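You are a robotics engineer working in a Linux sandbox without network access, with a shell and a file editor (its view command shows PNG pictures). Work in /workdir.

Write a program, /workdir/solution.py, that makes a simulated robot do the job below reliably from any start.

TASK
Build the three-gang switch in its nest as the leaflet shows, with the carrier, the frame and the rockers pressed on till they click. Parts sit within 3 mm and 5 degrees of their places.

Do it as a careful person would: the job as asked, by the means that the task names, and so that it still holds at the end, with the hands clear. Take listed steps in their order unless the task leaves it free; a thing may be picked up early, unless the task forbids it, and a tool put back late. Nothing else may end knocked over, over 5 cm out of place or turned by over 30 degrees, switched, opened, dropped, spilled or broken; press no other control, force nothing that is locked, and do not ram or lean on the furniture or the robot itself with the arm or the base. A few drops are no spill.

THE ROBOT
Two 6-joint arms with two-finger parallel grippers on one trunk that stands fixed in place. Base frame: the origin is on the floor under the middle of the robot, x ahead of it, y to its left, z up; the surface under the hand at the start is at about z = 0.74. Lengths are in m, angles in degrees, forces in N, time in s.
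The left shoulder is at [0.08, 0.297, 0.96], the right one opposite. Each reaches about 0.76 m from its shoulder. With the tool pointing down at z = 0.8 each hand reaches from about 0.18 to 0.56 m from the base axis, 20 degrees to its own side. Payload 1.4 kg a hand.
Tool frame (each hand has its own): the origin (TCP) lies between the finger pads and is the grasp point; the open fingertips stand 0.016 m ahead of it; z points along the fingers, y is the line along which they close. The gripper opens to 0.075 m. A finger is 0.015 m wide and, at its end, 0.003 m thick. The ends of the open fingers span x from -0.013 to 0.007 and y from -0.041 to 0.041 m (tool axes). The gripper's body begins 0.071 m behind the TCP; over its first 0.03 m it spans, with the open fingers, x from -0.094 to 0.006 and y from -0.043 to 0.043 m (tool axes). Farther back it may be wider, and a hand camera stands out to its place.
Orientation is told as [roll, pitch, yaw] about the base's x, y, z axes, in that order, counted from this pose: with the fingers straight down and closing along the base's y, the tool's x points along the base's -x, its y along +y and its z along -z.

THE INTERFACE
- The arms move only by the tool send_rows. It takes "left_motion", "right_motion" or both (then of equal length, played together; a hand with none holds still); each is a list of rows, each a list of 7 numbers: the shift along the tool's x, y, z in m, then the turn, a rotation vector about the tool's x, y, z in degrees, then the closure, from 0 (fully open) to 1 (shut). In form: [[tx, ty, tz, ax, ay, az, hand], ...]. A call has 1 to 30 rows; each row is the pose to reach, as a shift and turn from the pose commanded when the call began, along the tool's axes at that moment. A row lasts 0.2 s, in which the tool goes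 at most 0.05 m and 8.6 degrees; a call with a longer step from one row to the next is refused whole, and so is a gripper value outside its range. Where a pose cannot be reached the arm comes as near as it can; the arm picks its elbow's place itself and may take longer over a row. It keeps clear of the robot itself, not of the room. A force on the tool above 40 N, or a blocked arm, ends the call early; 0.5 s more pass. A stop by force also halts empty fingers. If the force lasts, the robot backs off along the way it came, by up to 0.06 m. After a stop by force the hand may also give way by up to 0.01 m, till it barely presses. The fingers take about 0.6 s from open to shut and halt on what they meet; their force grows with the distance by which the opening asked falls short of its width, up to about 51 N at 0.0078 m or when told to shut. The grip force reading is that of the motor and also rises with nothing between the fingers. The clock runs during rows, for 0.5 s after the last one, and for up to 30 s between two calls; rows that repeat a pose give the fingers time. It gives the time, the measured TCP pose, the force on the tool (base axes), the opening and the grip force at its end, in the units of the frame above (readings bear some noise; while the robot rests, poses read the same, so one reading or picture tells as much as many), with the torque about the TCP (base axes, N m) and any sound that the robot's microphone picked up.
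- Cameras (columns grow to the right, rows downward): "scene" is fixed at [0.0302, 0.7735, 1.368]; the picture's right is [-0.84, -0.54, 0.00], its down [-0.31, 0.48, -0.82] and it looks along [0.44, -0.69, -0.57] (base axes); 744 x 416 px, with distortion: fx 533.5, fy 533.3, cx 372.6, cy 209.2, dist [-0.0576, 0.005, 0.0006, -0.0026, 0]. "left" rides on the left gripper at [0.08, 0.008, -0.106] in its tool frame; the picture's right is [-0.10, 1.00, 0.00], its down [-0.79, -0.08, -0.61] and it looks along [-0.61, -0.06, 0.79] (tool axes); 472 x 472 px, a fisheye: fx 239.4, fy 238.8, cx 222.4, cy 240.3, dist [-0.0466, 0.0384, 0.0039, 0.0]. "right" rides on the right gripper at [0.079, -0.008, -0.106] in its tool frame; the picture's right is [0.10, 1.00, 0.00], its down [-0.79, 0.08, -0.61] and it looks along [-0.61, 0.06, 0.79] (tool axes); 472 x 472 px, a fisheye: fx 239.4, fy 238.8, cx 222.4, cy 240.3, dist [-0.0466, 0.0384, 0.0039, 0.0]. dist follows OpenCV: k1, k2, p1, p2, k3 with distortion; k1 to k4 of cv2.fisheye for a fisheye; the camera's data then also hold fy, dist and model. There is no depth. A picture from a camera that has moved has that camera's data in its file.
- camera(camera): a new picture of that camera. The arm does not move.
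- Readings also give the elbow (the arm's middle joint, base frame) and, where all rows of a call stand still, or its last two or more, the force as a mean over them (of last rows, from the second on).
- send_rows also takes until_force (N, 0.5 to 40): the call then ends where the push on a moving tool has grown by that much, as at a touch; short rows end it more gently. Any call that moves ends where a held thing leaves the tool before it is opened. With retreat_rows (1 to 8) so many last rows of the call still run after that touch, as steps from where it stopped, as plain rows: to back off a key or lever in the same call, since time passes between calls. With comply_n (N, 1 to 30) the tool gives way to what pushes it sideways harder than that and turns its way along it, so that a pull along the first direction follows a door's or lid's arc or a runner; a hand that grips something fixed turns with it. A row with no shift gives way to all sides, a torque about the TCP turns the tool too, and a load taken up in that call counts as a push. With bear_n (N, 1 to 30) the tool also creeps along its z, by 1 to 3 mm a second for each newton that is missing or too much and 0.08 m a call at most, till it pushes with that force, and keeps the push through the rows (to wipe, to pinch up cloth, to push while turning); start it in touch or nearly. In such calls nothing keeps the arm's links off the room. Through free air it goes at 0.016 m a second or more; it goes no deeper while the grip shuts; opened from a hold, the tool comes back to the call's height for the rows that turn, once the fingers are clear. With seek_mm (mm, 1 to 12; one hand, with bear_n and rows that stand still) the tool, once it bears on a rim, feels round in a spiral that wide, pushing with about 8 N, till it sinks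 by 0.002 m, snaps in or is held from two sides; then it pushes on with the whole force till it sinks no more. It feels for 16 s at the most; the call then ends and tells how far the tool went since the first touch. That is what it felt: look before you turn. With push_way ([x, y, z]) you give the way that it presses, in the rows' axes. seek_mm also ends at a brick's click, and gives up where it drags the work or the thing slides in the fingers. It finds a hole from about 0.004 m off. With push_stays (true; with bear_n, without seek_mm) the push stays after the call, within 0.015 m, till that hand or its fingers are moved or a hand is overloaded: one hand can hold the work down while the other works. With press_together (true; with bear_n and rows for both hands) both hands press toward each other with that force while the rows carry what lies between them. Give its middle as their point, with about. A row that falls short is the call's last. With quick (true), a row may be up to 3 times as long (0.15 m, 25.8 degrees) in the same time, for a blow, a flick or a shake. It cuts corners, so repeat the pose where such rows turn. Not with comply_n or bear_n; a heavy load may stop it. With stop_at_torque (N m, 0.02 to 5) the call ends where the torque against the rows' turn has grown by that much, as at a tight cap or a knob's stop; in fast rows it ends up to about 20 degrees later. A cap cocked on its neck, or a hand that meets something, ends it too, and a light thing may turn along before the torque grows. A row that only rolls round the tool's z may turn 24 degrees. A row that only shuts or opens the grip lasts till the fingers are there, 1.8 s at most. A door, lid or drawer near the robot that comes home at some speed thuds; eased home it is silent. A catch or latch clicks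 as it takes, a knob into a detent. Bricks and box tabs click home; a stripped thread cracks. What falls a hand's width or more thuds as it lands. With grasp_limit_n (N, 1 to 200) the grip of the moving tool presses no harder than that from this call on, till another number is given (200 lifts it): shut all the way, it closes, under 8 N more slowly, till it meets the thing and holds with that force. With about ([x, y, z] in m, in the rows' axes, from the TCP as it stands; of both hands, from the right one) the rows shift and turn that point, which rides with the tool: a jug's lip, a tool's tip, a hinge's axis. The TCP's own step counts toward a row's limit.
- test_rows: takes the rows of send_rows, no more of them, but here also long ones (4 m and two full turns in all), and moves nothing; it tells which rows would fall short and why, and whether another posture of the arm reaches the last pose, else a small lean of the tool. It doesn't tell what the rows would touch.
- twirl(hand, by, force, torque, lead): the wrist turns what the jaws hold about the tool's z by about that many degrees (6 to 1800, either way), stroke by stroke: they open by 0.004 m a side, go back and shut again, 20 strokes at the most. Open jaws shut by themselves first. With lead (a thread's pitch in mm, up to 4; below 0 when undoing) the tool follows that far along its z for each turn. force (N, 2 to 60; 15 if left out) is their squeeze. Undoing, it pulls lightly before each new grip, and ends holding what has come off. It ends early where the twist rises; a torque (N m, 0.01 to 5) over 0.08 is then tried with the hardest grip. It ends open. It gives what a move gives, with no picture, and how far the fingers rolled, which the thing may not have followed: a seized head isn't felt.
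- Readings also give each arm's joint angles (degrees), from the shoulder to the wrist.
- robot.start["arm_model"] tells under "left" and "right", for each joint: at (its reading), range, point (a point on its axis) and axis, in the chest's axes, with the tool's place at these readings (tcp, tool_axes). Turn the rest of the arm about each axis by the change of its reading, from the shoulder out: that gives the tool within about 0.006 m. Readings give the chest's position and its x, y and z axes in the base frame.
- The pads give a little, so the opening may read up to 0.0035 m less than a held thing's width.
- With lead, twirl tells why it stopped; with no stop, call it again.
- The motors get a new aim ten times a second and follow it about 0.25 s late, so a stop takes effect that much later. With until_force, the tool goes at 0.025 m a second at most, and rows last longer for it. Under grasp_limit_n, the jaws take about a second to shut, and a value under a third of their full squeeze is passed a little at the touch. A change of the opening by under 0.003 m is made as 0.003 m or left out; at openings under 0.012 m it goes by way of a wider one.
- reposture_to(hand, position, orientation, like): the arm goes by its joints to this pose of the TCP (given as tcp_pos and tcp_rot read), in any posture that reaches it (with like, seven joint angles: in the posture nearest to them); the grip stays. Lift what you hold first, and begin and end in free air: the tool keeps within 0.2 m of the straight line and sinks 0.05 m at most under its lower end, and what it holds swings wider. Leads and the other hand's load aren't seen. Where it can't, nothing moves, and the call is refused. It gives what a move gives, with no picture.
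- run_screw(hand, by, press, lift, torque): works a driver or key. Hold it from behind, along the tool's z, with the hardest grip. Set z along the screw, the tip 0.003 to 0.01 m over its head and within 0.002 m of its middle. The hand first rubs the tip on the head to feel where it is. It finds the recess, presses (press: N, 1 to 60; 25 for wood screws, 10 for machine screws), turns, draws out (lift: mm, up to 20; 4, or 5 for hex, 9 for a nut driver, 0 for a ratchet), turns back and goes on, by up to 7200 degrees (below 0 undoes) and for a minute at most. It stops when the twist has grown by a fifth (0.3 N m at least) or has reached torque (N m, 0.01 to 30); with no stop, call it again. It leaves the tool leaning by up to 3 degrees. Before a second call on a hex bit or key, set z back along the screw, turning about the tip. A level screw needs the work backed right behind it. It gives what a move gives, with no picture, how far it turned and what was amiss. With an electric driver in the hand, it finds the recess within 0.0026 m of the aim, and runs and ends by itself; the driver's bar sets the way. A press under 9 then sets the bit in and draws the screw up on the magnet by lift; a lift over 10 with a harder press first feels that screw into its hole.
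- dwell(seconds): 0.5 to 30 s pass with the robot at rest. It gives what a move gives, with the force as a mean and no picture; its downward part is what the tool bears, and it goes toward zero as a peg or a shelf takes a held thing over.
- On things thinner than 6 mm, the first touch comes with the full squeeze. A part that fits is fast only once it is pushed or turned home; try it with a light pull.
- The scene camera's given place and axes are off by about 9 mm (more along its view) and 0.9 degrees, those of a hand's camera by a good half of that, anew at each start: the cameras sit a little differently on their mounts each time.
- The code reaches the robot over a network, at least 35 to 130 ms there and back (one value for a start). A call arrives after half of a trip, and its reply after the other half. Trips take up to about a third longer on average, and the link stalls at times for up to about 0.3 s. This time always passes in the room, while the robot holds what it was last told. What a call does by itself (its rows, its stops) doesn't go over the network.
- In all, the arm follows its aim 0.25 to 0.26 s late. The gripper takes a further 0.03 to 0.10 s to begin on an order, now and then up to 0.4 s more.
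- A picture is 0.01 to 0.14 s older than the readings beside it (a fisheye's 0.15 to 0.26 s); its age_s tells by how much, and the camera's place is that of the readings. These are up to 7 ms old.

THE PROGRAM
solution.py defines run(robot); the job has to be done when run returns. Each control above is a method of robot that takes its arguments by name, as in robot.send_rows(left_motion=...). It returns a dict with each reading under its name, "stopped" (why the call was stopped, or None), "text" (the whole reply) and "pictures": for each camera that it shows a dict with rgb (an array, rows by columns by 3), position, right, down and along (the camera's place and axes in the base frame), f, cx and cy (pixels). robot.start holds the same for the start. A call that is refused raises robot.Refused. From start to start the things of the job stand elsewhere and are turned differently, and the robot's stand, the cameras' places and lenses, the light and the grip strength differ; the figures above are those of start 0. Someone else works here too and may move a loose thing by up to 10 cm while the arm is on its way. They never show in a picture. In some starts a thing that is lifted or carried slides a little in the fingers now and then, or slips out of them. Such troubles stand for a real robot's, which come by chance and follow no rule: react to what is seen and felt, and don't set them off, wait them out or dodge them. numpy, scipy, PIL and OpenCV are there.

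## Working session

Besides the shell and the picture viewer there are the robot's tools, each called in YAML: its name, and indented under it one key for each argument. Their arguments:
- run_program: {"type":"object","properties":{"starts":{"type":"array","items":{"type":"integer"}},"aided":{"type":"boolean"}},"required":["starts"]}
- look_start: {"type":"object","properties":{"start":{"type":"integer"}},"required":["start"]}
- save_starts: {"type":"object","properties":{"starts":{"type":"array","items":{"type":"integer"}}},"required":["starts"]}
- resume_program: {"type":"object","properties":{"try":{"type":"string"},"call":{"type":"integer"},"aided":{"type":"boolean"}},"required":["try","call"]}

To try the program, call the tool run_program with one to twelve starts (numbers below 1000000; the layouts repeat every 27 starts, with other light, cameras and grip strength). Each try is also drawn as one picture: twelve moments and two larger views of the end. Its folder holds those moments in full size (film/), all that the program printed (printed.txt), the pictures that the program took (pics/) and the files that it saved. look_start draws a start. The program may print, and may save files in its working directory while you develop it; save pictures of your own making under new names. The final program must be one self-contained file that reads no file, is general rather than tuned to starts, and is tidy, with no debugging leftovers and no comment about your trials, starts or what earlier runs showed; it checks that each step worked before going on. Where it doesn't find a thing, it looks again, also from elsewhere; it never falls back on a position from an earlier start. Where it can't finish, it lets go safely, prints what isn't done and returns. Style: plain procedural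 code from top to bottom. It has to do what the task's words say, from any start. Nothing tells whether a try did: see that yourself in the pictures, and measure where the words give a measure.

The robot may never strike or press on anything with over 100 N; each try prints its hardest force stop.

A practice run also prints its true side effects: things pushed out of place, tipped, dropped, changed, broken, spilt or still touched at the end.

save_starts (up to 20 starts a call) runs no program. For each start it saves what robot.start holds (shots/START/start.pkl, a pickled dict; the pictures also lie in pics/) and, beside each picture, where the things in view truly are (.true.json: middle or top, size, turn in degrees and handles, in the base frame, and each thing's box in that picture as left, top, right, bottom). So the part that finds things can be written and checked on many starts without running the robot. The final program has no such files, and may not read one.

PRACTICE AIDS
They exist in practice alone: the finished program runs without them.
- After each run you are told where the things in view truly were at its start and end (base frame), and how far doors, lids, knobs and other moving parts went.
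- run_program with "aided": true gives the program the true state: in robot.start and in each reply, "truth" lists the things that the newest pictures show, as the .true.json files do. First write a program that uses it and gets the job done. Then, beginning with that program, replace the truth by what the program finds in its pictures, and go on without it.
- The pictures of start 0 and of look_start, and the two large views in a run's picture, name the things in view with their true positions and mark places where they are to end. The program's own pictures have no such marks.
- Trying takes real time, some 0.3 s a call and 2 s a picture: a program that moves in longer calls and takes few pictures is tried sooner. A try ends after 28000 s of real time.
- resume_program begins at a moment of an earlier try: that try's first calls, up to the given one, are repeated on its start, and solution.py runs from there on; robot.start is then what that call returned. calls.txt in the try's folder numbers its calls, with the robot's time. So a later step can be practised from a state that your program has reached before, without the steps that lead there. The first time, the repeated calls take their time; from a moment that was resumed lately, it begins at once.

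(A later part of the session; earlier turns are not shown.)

```bash
cd /workdir; ls -la; wc -l lib*.py; cat build.py; cat full_dev.py
```

```text
total 60468
drwxr-xr-x   9 agent agent    4096 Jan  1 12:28 .
drwxr-xr-x  22 root  root     4096 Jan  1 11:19 ..
drwxr-xr-x   2 agent agent    4096 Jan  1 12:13 __pycache__
-rw-r--r--   1 agent agent     454 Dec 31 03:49 an1.py
-rw-r--r--   1 agent agent     542 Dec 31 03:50 an2.py
-rw-r--r--   1 agent agent     540 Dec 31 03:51 an3.py
drwxr-xr-x   2 agent agent    4096 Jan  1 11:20 bak
-rw-r--r--   1 agent agent    1950 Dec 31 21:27 build.py
-rw-r--r--   1 agent agent    1374 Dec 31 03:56 cam.py
-rw-r--r--   1 agent agent     543 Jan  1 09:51 cap_dev.py
-rw-r--r--   1 agent agent    1995 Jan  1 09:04 chk.py
-rw-r--r--   1 agent agent    3144 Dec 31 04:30 dev.py
-rw-r--r--   1 agent agent    4074 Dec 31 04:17 dims.py
-rw-r--r--   1 agent agent    1974 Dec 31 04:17 dims2.py
-rw-r--r--   1 agent agent    2278 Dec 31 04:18 dims3.py
-rw-r--r--   1 agent agent    1014 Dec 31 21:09 drop_dev.py
-rw-r--r--   1 agent agent    4393 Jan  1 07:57 dv.py
-rw-r--r--   1 agent agent    6322 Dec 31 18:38 e1.py
-rw-r--r--   1 agent agent    3089 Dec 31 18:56 e2.py
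-rw-r--r--   1 agent agent    1851 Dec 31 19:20 e3.py
-rw-r--r--   1 agent agent    8905 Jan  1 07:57 e4.py
-rw-r--r--   1 agent agent     832 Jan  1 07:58 e5.py
-rw-r--r--   1 agent agent    2149 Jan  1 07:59 e6.py
-rw-r--r--   1 agent agent    1580 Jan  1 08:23 e7.py
-rw-r--r--   1 agent agent     466 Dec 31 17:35 ed.py
-rw-r--r--   1 agent agent    4765 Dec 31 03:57 edge.py
-rwxr-xr-x   1 agent agent    2127 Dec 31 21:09 ev.sh
-rw-r--r--   1 agent agent    3051 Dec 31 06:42 ex2.py
-rw-r--r--   1 agent agent    2008 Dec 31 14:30 ex3.py
-rw-r--r--   1 agent agent    1847 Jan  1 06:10 ex4.py
-rw-r--r--   1 agent agent    1181 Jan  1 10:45 ex5.py
-rw-r--r--   1 agent agent    2212 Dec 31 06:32 exp.py
-rw-r--r--   1 agent agent    1774 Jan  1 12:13 far2_dev.py
-rw-r--r--   1 agent agent    1043 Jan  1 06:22 far_dev.py
-rw-r--r--   1 agent agent  111846 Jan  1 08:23 final.py
-rw-r--r--   1 agent agent    1972 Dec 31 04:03 fing.py
-rw-r--r--   1 agent agent     151 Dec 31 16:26 full_dev.py
-rw-r--r--   1 agent agent    4675 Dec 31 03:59 head.py
-rw-r--r--   1 agent agent    1949 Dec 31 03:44 kin.py
-rw-r--r--   1 agent agent    2310 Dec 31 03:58 kinba.py
-rw-r--r--   1 agent agent     832 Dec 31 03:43 lay.py
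-rwxr-xr-x   1 agent agent     151 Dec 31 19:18 lg.sh
-rw-r--r--   1 agent agent   27144 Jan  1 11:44 lib0.py
-rw-r--r--   1 agent agent    9963 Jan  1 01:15 lib1.py
-rw-r--r--   1 agent agent   20775 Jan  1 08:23 lib2.py
-rw-r--r--   1 agent agent   21507 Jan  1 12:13 lib3.py
-rw-r--r--   1 agent agent    2039 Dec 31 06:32 lib3_old.py
-rw-r--r--   1 agent agent   30959 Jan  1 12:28 lib4.py
-rw-r--r--   1 agent agent    9370 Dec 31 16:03 lib4_old.py
-rw-r--r--   1 agent agent    5101 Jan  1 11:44 lib5.py
-rw-r--r--   1 agent agent     816 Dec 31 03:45 mont.py
-rw-r--r--   1 agent agent    9126 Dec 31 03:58 nest27.pkl
-rw-r--r--   1 agent agent    2060 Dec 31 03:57 nestba.py
-rw-r--r--   1 agent agent     667 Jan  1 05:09 o1.txt
-rw-r--r--   1 agent agent     672 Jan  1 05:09 o2.txt
-rw-r--r--   1 agent agent     544 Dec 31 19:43 part_dev.py
drwxr-xr-x   2 agent agent    4096 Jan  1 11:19 pics
-rw-r--r--   1 agent agent     517 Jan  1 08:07 res_dev.py
-rw-r--r--   1 agent agent     606 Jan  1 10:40 rng.py
drwxr-xr-x 180 agent agent    4096 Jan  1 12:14 runs
-rw-r--r--   1 agent agent    1080 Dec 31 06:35 sh.py
drwxr-xr-x  77 agent agent    4096 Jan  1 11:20 shots
-rw-r--r--   1 agent agent     971 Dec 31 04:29 show.py
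-rw-r--r--   1 agent agent     878 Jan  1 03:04 slip_dev.py
-rw-r--r--   1 agent agent    1774 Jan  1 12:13 solution.py
drwxr-xr-x   3 agent agent    4096 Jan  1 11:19 start0
-rw-r--r--   1 agent agent 6108047 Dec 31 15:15 sv56.pkl
-rw-r--r--   1 agent agent 6108047 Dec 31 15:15 sv57.pkl
-rw-r--r--   1 agent agent 6108047 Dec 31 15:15 sv58.pkl
-rw-r--r--   1 agent agent 6108047 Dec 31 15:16 sv61.pkl
-rw-r--r--   1 agent agent 6108047 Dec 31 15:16 sv64.pkl
-rw-r--r--   1 agent agent 6108047 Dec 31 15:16 sv65.pkl
-rw-r--r--   1 agent agent 6108047 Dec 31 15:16 sv68.pkl
-rw-r--r--   1 agent agent 6108047 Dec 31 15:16 sv72.pkl
-rw-r--r--   1 agent agent 6108047 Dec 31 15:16 sv74.pkl
-rw-r--r--   1 agent agent 6108047 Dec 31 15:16 sv77.pkl
-rw-r--r--   1 agent agent     750 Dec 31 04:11 t1.py
-rw-r--r--   1 agent agent    1093 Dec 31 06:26 t10.py
-rw-r--r--   1 agent agent    1116 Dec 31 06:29 t11.py
-rw-r--r--   1 agent agent     666 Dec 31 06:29 t12.py
-rw-r--r--   1 agent agent    1021 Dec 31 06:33 t13.py
-rw-r--r--   1 agent agent     847 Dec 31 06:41 t14.py
-rw-r--r--   1 agent agent     512 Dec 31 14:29 t15.py
-rw-r--r--   1 agent agent     788 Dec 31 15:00 t16.py
-rw-r--r--   1 agent agent     600 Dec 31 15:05 t17.py
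-rw-r--r--   1 agent agent    2076 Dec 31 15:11 t18.py
-rw-r--r--   1 agent agent    1323 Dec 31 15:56 t19.py
-rw-r--r--   1 agent agent     589 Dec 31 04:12 t2.py
-rw-r--r--   1 agent agent     290 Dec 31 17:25 t20.py
-rw-r--r--   1 agent agent     987 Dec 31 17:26 t21.py
-rw-r--r--   1 agent agent     561 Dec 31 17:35 t22.py
-rw-r--r--   1 agent agent    1639 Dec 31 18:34 t23.py
-rw-r--r--   1 agent agent    1083 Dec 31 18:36 t24.py
-rw-r--r--   1 agent agent     731 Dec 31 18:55 t25.py
-rw-r--r--   1 agent agent    1136 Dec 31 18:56 t26.py
-rw-r--r--   1 agent agent     814 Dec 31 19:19 t27.py
-rw-r--r--   1 agent agent     860 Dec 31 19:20 t28.py
-rw-r--r--   1 agent agent     662 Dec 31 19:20 t29.py
-rw-r--r--   1 agent agent     887 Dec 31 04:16 t3.py
-rw-r--r--   1 agent agent     434 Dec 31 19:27 t30.py
-rw-r--r--   1 agent agent    2460 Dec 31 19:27 t31.py
-rw-r--r--   1 agent agent     957 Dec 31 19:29 t32.py
-rw-r--r--   1 agent agent    1768 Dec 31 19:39 t33.py
-rw-r--r--   1 agent agent     434 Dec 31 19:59 t34.py
-rw-r--r--   1 agent agent    1118 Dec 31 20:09 t35.py
-rw-r--r--   1 agent agent    1201 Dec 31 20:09 t36.py
-rw-r--r--   1 agent agent     764 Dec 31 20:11 t37.py
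-rw-r--r--   1 agent agent     426 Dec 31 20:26 t38.py
-rw-r--r--   1 agent agent     343 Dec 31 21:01 t39.py
-rw-r--r--   1 agent agent     225 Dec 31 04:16 t4.py
-rw-r--r--   1 agent agent     739 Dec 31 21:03 t40.py
-rw-r--r--   1 agent agent     799 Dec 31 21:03 t41.py
-rw-r--r--   1 agent agent    1085 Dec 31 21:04 t42.py
-rw-r--r--   1 agent agent     757 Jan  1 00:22 t43.py
-rw-r--r--   1 agent agent    1059 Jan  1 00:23 t44.py
-rw-r--r--   1 agent agent     922 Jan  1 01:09 t45.py
-rw-r--r--   1 agent agent     931 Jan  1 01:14 t46.py
-rw-r--r--   1 agent agent     396 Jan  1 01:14 t47.py
-rw-r--r--   1 agent agent     981 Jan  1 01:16 t48.py
-rw-r--r--   1 agent agent    1545 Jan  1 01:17 t49.py
-rw-r--r--   1 agent agent    2117 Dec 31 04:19 t5.py
-rw-r--r--   1 agent agent     905 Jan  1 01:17 t50.py
-rw-r--r--   1 agent agent     403 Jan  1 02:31 t51.py
-rw-r--r--   1 agent agent     359 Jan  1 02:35 t52.py
-rw-r--r--   1 agent agent     905 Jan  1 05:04 t53.py
-rw-r--r--   1 agent agent     468 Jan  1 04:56 t54.py
-rw-r--r--   1 agent agent    1408 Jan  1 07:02 t55.py
-rw-r--r--   1 agent agent    1259 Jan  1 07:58 t56.py
-rw-r--r--   1 agent agent     443 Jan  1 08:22 t57.py
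-rw-r--r--   1 agent agent    1074 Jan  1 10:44 t58.py
-rw-r--r--   1 agent agent    1744 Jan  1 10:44 t59.py
-rw-r--r--   1 agent agent    1017 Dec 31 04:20 t6.py
-rw-r--r--   1 agent agent    1283 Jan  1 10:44 t60.py
-rw-r--r--   1 agent agent    1687 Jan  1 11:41 t61.py
-rw-r--r--   1 agent agent    1029 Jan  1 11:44 t62.py
-rw-r--r--   1 agent agent     572 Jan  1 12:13 t63.py
-rw-r--r--   1 agent agent     970 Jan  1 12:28 t64.py
-rw-r--r--   1 agent agent     867 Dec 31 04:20 t7.py
-rw-r--r--   1 agent agent     395 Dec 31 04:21 t8.py
-rw-r--r--   1 agent agent    1204 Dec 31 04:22 t9.py
-rw-r--r--   1 agent agent     391 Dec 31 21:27 top.txt
drwxr-xr-x   2 agent agent    4096 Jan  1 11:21 v
   586 lib0.py
   221 lib1.py
   389 lib2.py
   382 lib3.py
    52 lib3_old.py
   612 lib4.py
   216 lib4_old.py
   138 lib5.py
  2596 total
"""concatenate lib0..lib5 into final.py without dev lines"""
import re,ast,sys
src=''
for k in range(6):
    s=open(f'lib{k}.py').read()
    s=re.sub(r'^from lib\d import \*\n','',s,flags=re.M)
    s=s.replace('from scipy.spatial import ConvexHull\n','') if k else s
    src+=('\n\n' if k else '')+s.strip('\n')+'\n'
src=src.replace('from scipy.spatial.transform','from scipy.spatial import ConvexHull\nfrom scipy.spatial.transform',1)
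src=''.join(l for l in src.splitlines(True) if not re.match(r'\s*(note|checkpoint)\(',l) and not l.rstrip().endswith('# dev'))
src=re.sub(r'\n{4,}','\n\n\n',src)
src=open('top.txt').read()+src
open('final.py','w').write(src)
tree=ast.parse(src)
# unused names
names=[n.id for n in ast.walk(tree) if isinstance(n,ast.Name) and isinstance(n.ctx,ast.Load)]
for n in tree.body:
    for t in ([n.name] if isinstance(n,ast.FunctionDef) else [x.id for x in ast.walk(n) if isinstance(x,ast.Name) and isinstance(x.ctx,ast.Store)] if isinstance(n,ast.Assign) else []):
        if t not in names and t not in('run','_'): print('unused',t)
import builtins
defined={n.name for n in ast.walk(tree) if isinstance(n,ast.FunctionDef)}|{x.id for x in ast.walk(tree) if isinstance(x,ast.Name) and isinstance(x.ctx,ast.Store)}|{a.arg for a in ast.walk(tree) if isinstance(a,ast.arg)}|{(a.asname or a.name) for a in ast.walk(tree) if isinstance(a,ast.alias)}|set(dir(builtins))
print('undefined',set(names)-defined)
for f in tree.body:
    if isinstance(f,ast.FunctionDef):
        st={x.id for x in ast.walk(f) if isinstance(x,ast.Name) and isinstance(x.ctx,ast.Store)}|{a.arg for a in f.args.args}
        ld={x.id for x in ast.walk(f) if isinstance(x,ast.Name) and isinstance(x.ctx,ast.Load)}|{x.target.id for x in ast.walk(f) if isinstance(x,ast.AugAssign) and isinstance(x.target,ast.Name)}
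        if st-ld-{'_'}: print('unused in',f.name,st-ld-{'_'})
print(len(src.splitlines()),'lines; longest',max(map(len,src.splitlines())))
import sys;sys.path.insert(0,'/workdir')
import dv,lib5
def run(robot):
  try:
    dv.QUIET[0]=True
    lib5.run(dv.begin(robot))
  finally: dv.dump()
```

```bash
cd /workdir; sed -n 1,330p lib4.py
```

```text
from lib3 import *

# ---------------------------------------------------------------- pushing with soft joints

STIFFNESS = np.array([80, 80, 80, 10, 10, 10.0])
NONE, DOWNWARD = np.zeros(3), np.array([0, 0, -1.0])


def pushing(hand, T, force, at, shake):
    """The motor pose with which the tool, truly at T, presses with this force at that point."""
    q = inverse(hand, motor_pose(hand, T))[0]
    back = inv(forward(hand, q))
    torques = [(apply(forward(hand, q + step) @ back, at) - at) @ force / 1e-5 for step in np.eye(6) * 1e-5]
    return forward(hand, q - S.droop[hand] + torques / STIFFNESS + STICKING * shake)


def stroke(hand, stages, shake=0.6):
    """Go through stages, each the rows that it takes, a tool pose, a force and the point where that acts."""
    rows = []
    for (_, A, force_a, at_a), (count, B, force_b, at_b) in zip(stages, stages[1:]):
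        for share in np.arange(1, count + 1) / count:
            rows.append(pushing(hand, blend(A, B, share), force_a + share * (force_b - force_a), at_a + share * (at_b - at_a),
                                shake * (-1) ** len(rows)))
    return play(hand, rows)


def rise(hand, height):
    """Straight up from where the tool is."""
    T = where(hand)
    return play(hand, [motor_pose(hand, drawn_in(hand, shift(z=z) @ T)) for z in height * np.array([0, 0.1, 0.25, 0.45, 0.7, 1])])


def use(hand):
    """Get the other arm out of the way."""
    if S.working not in (hand, None):
        park(S.working, OPEN)
    S.working = hand


# ---------------------------------------------------------------- taking and laying down

def hand_for(at):
    return "left" if at[1] + 0.08 * SIDE.get(S.working, 0) > 0 else "right"


def look_at(hand, at, distance, aside=0, least_tilt=0):
    """A picture of a place from nearby, as steep as the arm's reach allows and, if it can, from aside."""
    use(hand)
    out = at - arm_base(hand)
    for share, tilt in itertools.product((1, 0.5, 0), range(least_tilt, 60, 4)):
        T = lifted(viewpoint(hand, at, np.degrees(np.arctan2(out[1], out[0])) + share * aside, tilt, distance, 12), SAFE - 0.012)
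        if reachable(hand, T):
            break
    travel(hand, T, OPEN)
    return look(hand)


def note_neighbours(pic, part, moved):
    """Place the things around a part anew from the picture in which it seemed to have moved by so much."""
    for other in without(S.loose + S.fixtures, part):
        if norm((other.pose - part.pose)[:2, 3]) < 0.06 + norm(size_of(other.kind) + size_of(part.kind)) / 2:
            T, score = max((refit(pic, other.kind, shift(*share * moved[:2]) @ other.pose, off=0.012) for share in (0, 1)),
                           key=lambda found: found[1])
            if score > 0.62 and (other.kind != part.kind or norm((T - part.pose)[:2, 3]) > 0.012):
                other.pose = T


def still_there(hand, part):
    """Look at a loose part from nearby, twice if it may have toppled, and note how it lies now."""
    at, distance = centre_of(part.kind, part.pose), 0.155 + norm(size_of(part.kind)) / 2
    pics = [look_at(hand, at, distance)]
    found = recognise(pics, part.kind, at, 0.02, True)
    if found.score < 0.62 or not part.upright:
        pics.append(look_at(hand, at, distance - 0.02, 50 * SIDE[hand] * np.sign(at[1] * SIDE[hand] - 0.3), 25))
        found = recognise(pics, part.kind, at, 0.02, False, rest_of(part))
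    note("close", part.kind, "%.2f" % found.score, r1(at[:2], 3), "up %.1f" % found.pose[2, 2], r1(centre_of(part.kind, found.pose) - at, 3), part=(part.kind, found.pose))
    leaning = propped(pics, part) if found.score < 0.56 and part.kind not in LARGE else None
    part.leans = bool(leaning and leaning.score > 0.85)
    found = leaning if part.leans else found
    if found.score < 0.52:
        return False
    part.pose, part.upright = found.pose, found.upright
    note_neighbours(pics[0], part, centre_of(part.kind, part.pose) - at)
    return True


def between_pads(held, grip):
    """The pose nearest to held that the pads allow: the grip's, but slid and turned in their plane."""
    slid = held @ grip
    x, _, z = apply(slid, TIP)
    return shift(x, 0, z) @ turn("y", np.degrees(np.arctan2(slid[0, 2], slid[2, 2]))) @ shift(*-TIP) @ inv(grip)


def fit_held(pic, kind, held, spread, reaches=(2, 1.5, 1, 1, 0.7, 0.7)):
    """Fit the part in the hand; spread counts about and along level axes at the fingertips."""
    down = pic["pose"][2, :3] @ S.mount[pic["hand"]][:3, :3].T * -1
    frame = shift(*TIP) @ turn("y", np.degrees(np.arctan2(down[0], down[2])))
    views = [(pic, S.mount[pic["hand"]], MODELS[kind], covered_in(pic))]
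    held, edges = fit_edges(views, frame, spread, reaches, inv(frame) @ held)
    return (edges + shape_score(pic, kind, pic["pose"] @ inv(S.mount[pic["hand"]]) @ held)) / 2, held


def best_fit(fits):
    return max(fits, key=lambda fit: fit[0])


def roomy_gap(tool, gaps, things):
    """The first of the openings that leaves the hand room at this pose, or about as much as any of them does."""
    gaps = np.minimum(gaps, OPEN)
    tools = np.tile(tool, (len(gaps), 1, 1))
    room = np.minimum(clearance(tools, gaps, things), headroom(tools, gaps))
    return gaps[np.argmax(room >= min(room.max() - 0.4 * MM, 2.5 * MM))]


def note_grip(hand, kind, expected, reach):
    """Fit the part between the shut fingers while it still stands on its support."""
    pic, along = look(hand), where(hand)[:3, :3].T @ np.cross(where(hand)[:3, 1], DOWNWARD)
    _, held = best_fit(fit_held(pic, kind, shift(*along * slide * MM) @ expected, (0.25, 0.3, 0.25, 1.5, 0.5, 0.5))
                       for slide in range(-reach, reach + 1, 3))
    note("shut %.2f" % _, tw(held @ inv(expected)), part=(kind, where(hand) @ held))
    S.held = SimpleNamespace(kind=kind, pose=held, width=width(hand), corners=corners(HULLS[kind]).reshape(-1, 3),
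                             taken_from=where(hand) @ held)
    S.held.edges = cross_edges(pic, held)


def hover(hand, part, tool, gap):
    """Bring the hand over a loose part, with the tool's pose given in the part's frame, and find the part from there."""
    use(hand)
    for _ in range(2):
        if not travel(hand, shift(z=0.026) @ part.pose @ tool, gap, ease=True):
            return False
        pic, before = look(hand), part.pose
        T, score = refit(pic, part.kind, before, height_doubt=0.5)
        if score < 0.65:
            T, score = max((T, score), refit(pic, part.kind, before, off=0.022), key=lambda found: found[1])
        note("pre %.2f" % score, tw(inv(part.pose) @ T), part=(part.kind, T))
        if score < 0.5:
            return False
        part.pose, part.upright = T, False
        if norm((T - before)[:3, 3]) < 0.012:
            break
    return True


def drag(plan):
    """Hook the shut fingertips into a part, or shut them around it, and pull it over the mat."""
    hand, part, slide = plan.hand, plan.part, plan.place @ inv(plan.part.pose)
    level = part.pose[2, 3]
    if not hover(hand, part, plan.path[0], min(plan.gap + 0.008, OPEN)):
        return
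    tool = part.pose @ plan.path[0]
    at, above_it = apply(tool, LOWER_TIP), shift(z=0.012) @ tool
    if reachable(hand, tool, 4 * MM) and settle(hand, above_it, (2 * MM, 2 * MM, 4 * MM), plan.gap, plan.gap, np.zeros(3)):
        if plan.gap:
            settle(hand, tool, 2 * MM, plan.gap, plan.gap, np.zeros(3))
            play(hand, [S.command[hand]] * 3, 0)
        else:
            stroke(hand, [(0, above_it, NONE, at), (6, tool, DOWNWARD, at)])
        note("caught %.1f" % (width(hand) / MM), r1((where(hand) - tool)[:3, 3] / MM))
        stroke(hand, [(4, T, DOWNWARD, apply(T, LOWER_TIP)) for T in part.pose @ plan.path])
        play(hand, [S.command[hand]] * 3, plan.gap)
        note("dragged", r1((where(hand) - tool)[:3, 3] / MM), force_of(hand))
        part.pose = slide @ part.pose
    part.pose[2, 3] = level
    rise(hand, 0.04)


def reachable_skew(plan, gap):
    """The skew nearest to the planned one at which the hand has reach and room for the part as it lies now, or None."""
    for more in (0, 3, -3, 6, -6, 9, -9, 12, -12):
        tool = skewed(plan.part, plan.skew + more) @ grips_of(plan.part.kind).poses[plan.grip]
        if reachable(plan.hand, tool, 4 * MM) and (not more or clearance(tool[None], gap, obstacles(plan.part))[0] > 0):
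            return plan.skew + more
    return None


def take(plan):
    """Grip a loose part and lift it. Returns whether it is in the hand."""
    hand, part, kind = plan.hand, plan.part, plan.part.kind
    grip, wide = grips_of(kind).poses[plan.grip], grips_of(kind).widths[plan.grip]
    gap = roomy_gap(skewed(part, plan.skew) @ grip, opening(wide, plan.skew) + np.arange(12, -1, -3) * MM, obstacles(part))
    if plan.way == "off":
        use(hand)
        travel(hand, shift(z=0.026) @ skewed(part, plan.skew) @ grip, gap, ease=True)
    elif not hover(hand, part, inv(part.pose) @ skewed(part, plan.skew) @ grip, gap):
        return False
    skew = reachable_skew(plan, gap)
    note("skew", skew) if skew != plan.skew else None
    if skew is None:
        return False
    goal, tight = skewed(part, skew) @ grip, np.clip((gap - wide) / 6, 0.7 * MM, 2.5 * MM)
    # At full reach the arm may spring upwards and a part that gets away is lost: take a deeper hold, and keep any hold.
    far = at_full_reach(hand, goal)
    goal = shift(z=-np.clip(headroom(goal, gap) - 8 * MM, 0, 3 * MM * far)) @ goal
    lead, narrow = np.zeros(3), gap if plan.way == "off" else min(gap, max(opening(wide, skew) - 4 * MM, wide + 7 * MM))
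    if (settle(hand, shift(z=0.018) @ goal, (tight, tight, 4 * MM), gap, gap, lead)
            and settle(hand, goal, 1.4 * MM, gap, narrow, lead)):
        before = where(hand)
        play(hand, [S.command[hand]] * 3, 0)
        jump = (where(hand) - before)[:3, 3]
        note("off", r1((before - goal)[:3, 3] / MM), "jump", r1(jump / MM), "w %.1f" % ((width(hand) - wide) / MM))
        as_planned = -3.8 * MM < width(hand) - wide < (0.03 if skew else 1.5 * MM)
        if as_planned or width(hand) > 2 * MM and (far or plan.way == "off"):
            now = shift(*jump[:2] / 2, max(jump[2], 0) / 2) @ skewed(part, skew)
            note_grip(hand, kind, between_pads(inv(where(hand)) @ now, grip), 12 if abs(skew) > 6 else 3)
            S.held.awry = not as_planned or far and apply(inv(S.held.pose) - grip, LOWER_TIP)[2] < -4.5 * MM
            note("AWRY") if S.held.awry else None
            S.loose, S.doubted = without(S.loose, part), []
            rise(hand, 0.035)
            return holding(hand)
        S.doubted += [rest_of(part)] * (width(hand) > 2 * MM)
        play(hand, [S.command[hand]], gap)
    rise(hand, 0.04)
    return False


def holding(hand):
    """Whether the part is still between the fingers."""
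    if S.held and width(hand) < S.held.width - 2.5 * MM:
        note("DROPPED", S.held.kind, r1(where(hand)[:3, 3], 3))
        S.held = None
    return S.held is not None


def cross_edges(pic, held):
    """The share of the held part's edges that run from finger to finger and show where they should."""
    model = MODELS[S.held.kind]
    model = picked(model, np.abs(model.ways @ held[1, :3]) > 0.9)
    _, _, _, weights, worth = match_edges(pic, inv(S.mount[pic["hand"]]) @ held, model, 0.8, covered_in(pic))
    return weights.sum() / (worth.sum() + 1e-9)


def follow_large(pic):
    """A large part shows its whole pose in every picture."""
    kind, sight = S.held.kind, centre_of(S.held.kind, S.held.pose) - S.mount[pic["hand"]][:3, 3]
    guesses = [shift(*sight * share) @ shift(*TIP) @ turn("y", pitch) @ shift(*-TIP) @ S.held.pose
               for share, pitch in itertools.product((-0.025, 0, 0.025), (-8, -4, 0, 4, 8))]
    _, held = best_fit(fit_held(pic, kind, T, (2, 2, 2, 3, 3, 3), (4, 3, 2, 1.5, 1, 1, 0.7, 0.7)) for T in guesses)
    note("held %.2f" % _, tw(inv(S.held.pose) @ held))
    S.held.pose = held


def follow(pic):
    """Follow the held part if it has slid or turned between the pads."""
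    if S.held.kind in LARGE:
        return follow_large(pic)
    kind, now = S.held.kind, cross_edges(pic, S.held.pose)
    moved = [shift(*TIP) @ shift(z=slide * MM) @ turn("y", pitch) @ shift(*-TIP) @ S.held.pose
             for slide, pitch in itertools.product((-3, 0, 3, 6), (-8, 0, 8))]
    _, held = best_fit(fit_held(pic, kind, T, (0.2, 4, 0.2, 0.7, 0.4, 1.5)) for T in moved)
    slid = now < 0.5 * S.held.edges and cross_edges(pic, held) > now + 0.25
    note("held %.2f %.2f %.2f" % (S.held.edges, now, cross_edges(pic, held)), tw(inv(shift(*TIP)) @ held @ inv(S.held.pose) @ shift(*TIP)), "SLID" * bool(slid))
    if slid:
        S.held.pose, S.held.edges = held, cross_edges(pic, held)


def let_go(hand, tool):
    """Open the fingers, as far as there is room with the tool at this pose, and rise."""
    play(hand, [reading(hand)] * 2)
    gaps = S.held.width + np.array([20, 16, 13, 11, 9, 7.5, 6]) * MM
    play(hand, [S.command[hand]] * 3, roomy_gap(shift(z=2 * MM) @ tool, gaps, obstacles()))
    note("gap +%.0f" % ((S.gap[hand] - S.held.width) / MM))
    S.held = None
    rise(hand, 0.035)


def lay_down(hand, T):
    """Put the held part on the table at T or, if the hand does not get there, where it came from."""
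    for T in (T, S.held.taken_from):
        if travel(hand, shift(z=0.012) @ T @ inv(S.held.pose), ease=True) or not holding(hand):
            break
    if not holding(hand):
        return
    follow(look(hand))
    kind, tool, at = S.held.kind, T @ inv(S.held.pose), centre_of(S.held.kind, T)
    stroke(hand, [(0, shift(z=0.012) @ tool, NONE, at), (8, tool, NONE, at), (6, shift(z=-2 * MM) @ tool, DOWNWARD, at)])
    miss = where(hand) @ S.held.pose - T
    note("laid", tw(inv(T) @ where(hand) @ S.held.pose))
    let_go(hand, tool)
    S.loose.insert(0, SimpleNamespace(kind=kind, pose=shift(*miss[:2, 3]) @ T, upright=False))


# ---------------------------------------------------------------- putting parts on their seats

def placed(model, T):
    return SimpleNamespace(**dict(vars(model), points=model.points + T[:3, 3], boxes=model.boxes + T[:3, 3]))


def nest_model():
    return joined([EMPTY_NEST] + [placed(MODELS[kind], seat_of(kind, number)) for kind, number in S.built])


def nest_seen(pic, kind=None, T=None):
    """The nest's pose as this picture shows it, perhaps with a part at T in the way. Notes in the picture whether it does."""
    covered = covered_in(pic).astype(np.uint8)
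    for box in corners(HULLS[kind] + [[-1.5 * MM], [1.5 * MM]]) if kind else ():
        fill(covered, pic, inv(pic["pose"]) @ T, box)
    nest, score = fit_nest(pic, inv(pic["pose"]) @ S.nest, nest_model(), 12, covered > 0)
    note("nest %.2f" % score, nest=pic["pose"] @ nest)
    pic["shows_nest"] = score > 0.4
    return pic["pose"] @ nest if pic["shows_nest"] else S.nest


def seat_seen(pic, seat):
    """The seat's true pose as this picture shows it."""
    return nest_seen(pic, S.held.kind, where(pic["hand"]) @ S.held.pose) @ seat


def miss_of(hand, seat):
    """The held part's pose in the frame of its seat."""
    miss = inv(seat) @ where(hand) @ S.held.pose
    note("miss", tw(miss), part=(S.held.kind, seat @ miss))
    return miss


def feel_in(hand, seat, landed):
    """Bear on the rim with the held part, circle and rock it till its chamfers take it in, and sink it."""
    fit, grip = FITS[S.held.kind], inv(S.held.pose)
    length, depth, height = np.array(fit["lead"]) * MM
    rim = seat @ shift(z=(fit["depth"] - 1) * MM + height)
    # A peg leads with its low edge, a cap trails it.
    rock_x, rock_y = np.minimum(np.degrees(0.8 * MM / np.array([depth, length])), 3) * (-1 if "press" in fit else 1)
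    push = 3 if S.held.kind in LARGE else 2.2

    def stage(rows, z, down, x=0.0, y=0.0):
        T = rim @ turn("y", rock_y * x) @ turn("x", -rock_x * y) @ shift(z=z * MM - height)
        return rows, T @ grip, seat[:3, :3] @ [push * x, push * y, -down], rim[:3, 3]

    stages = [stage(0, 0, 4)] if landed else [stage(0, 5, 0), stage(4, 0, 0), stage(3, 0, 4)]
    if not landed:
```

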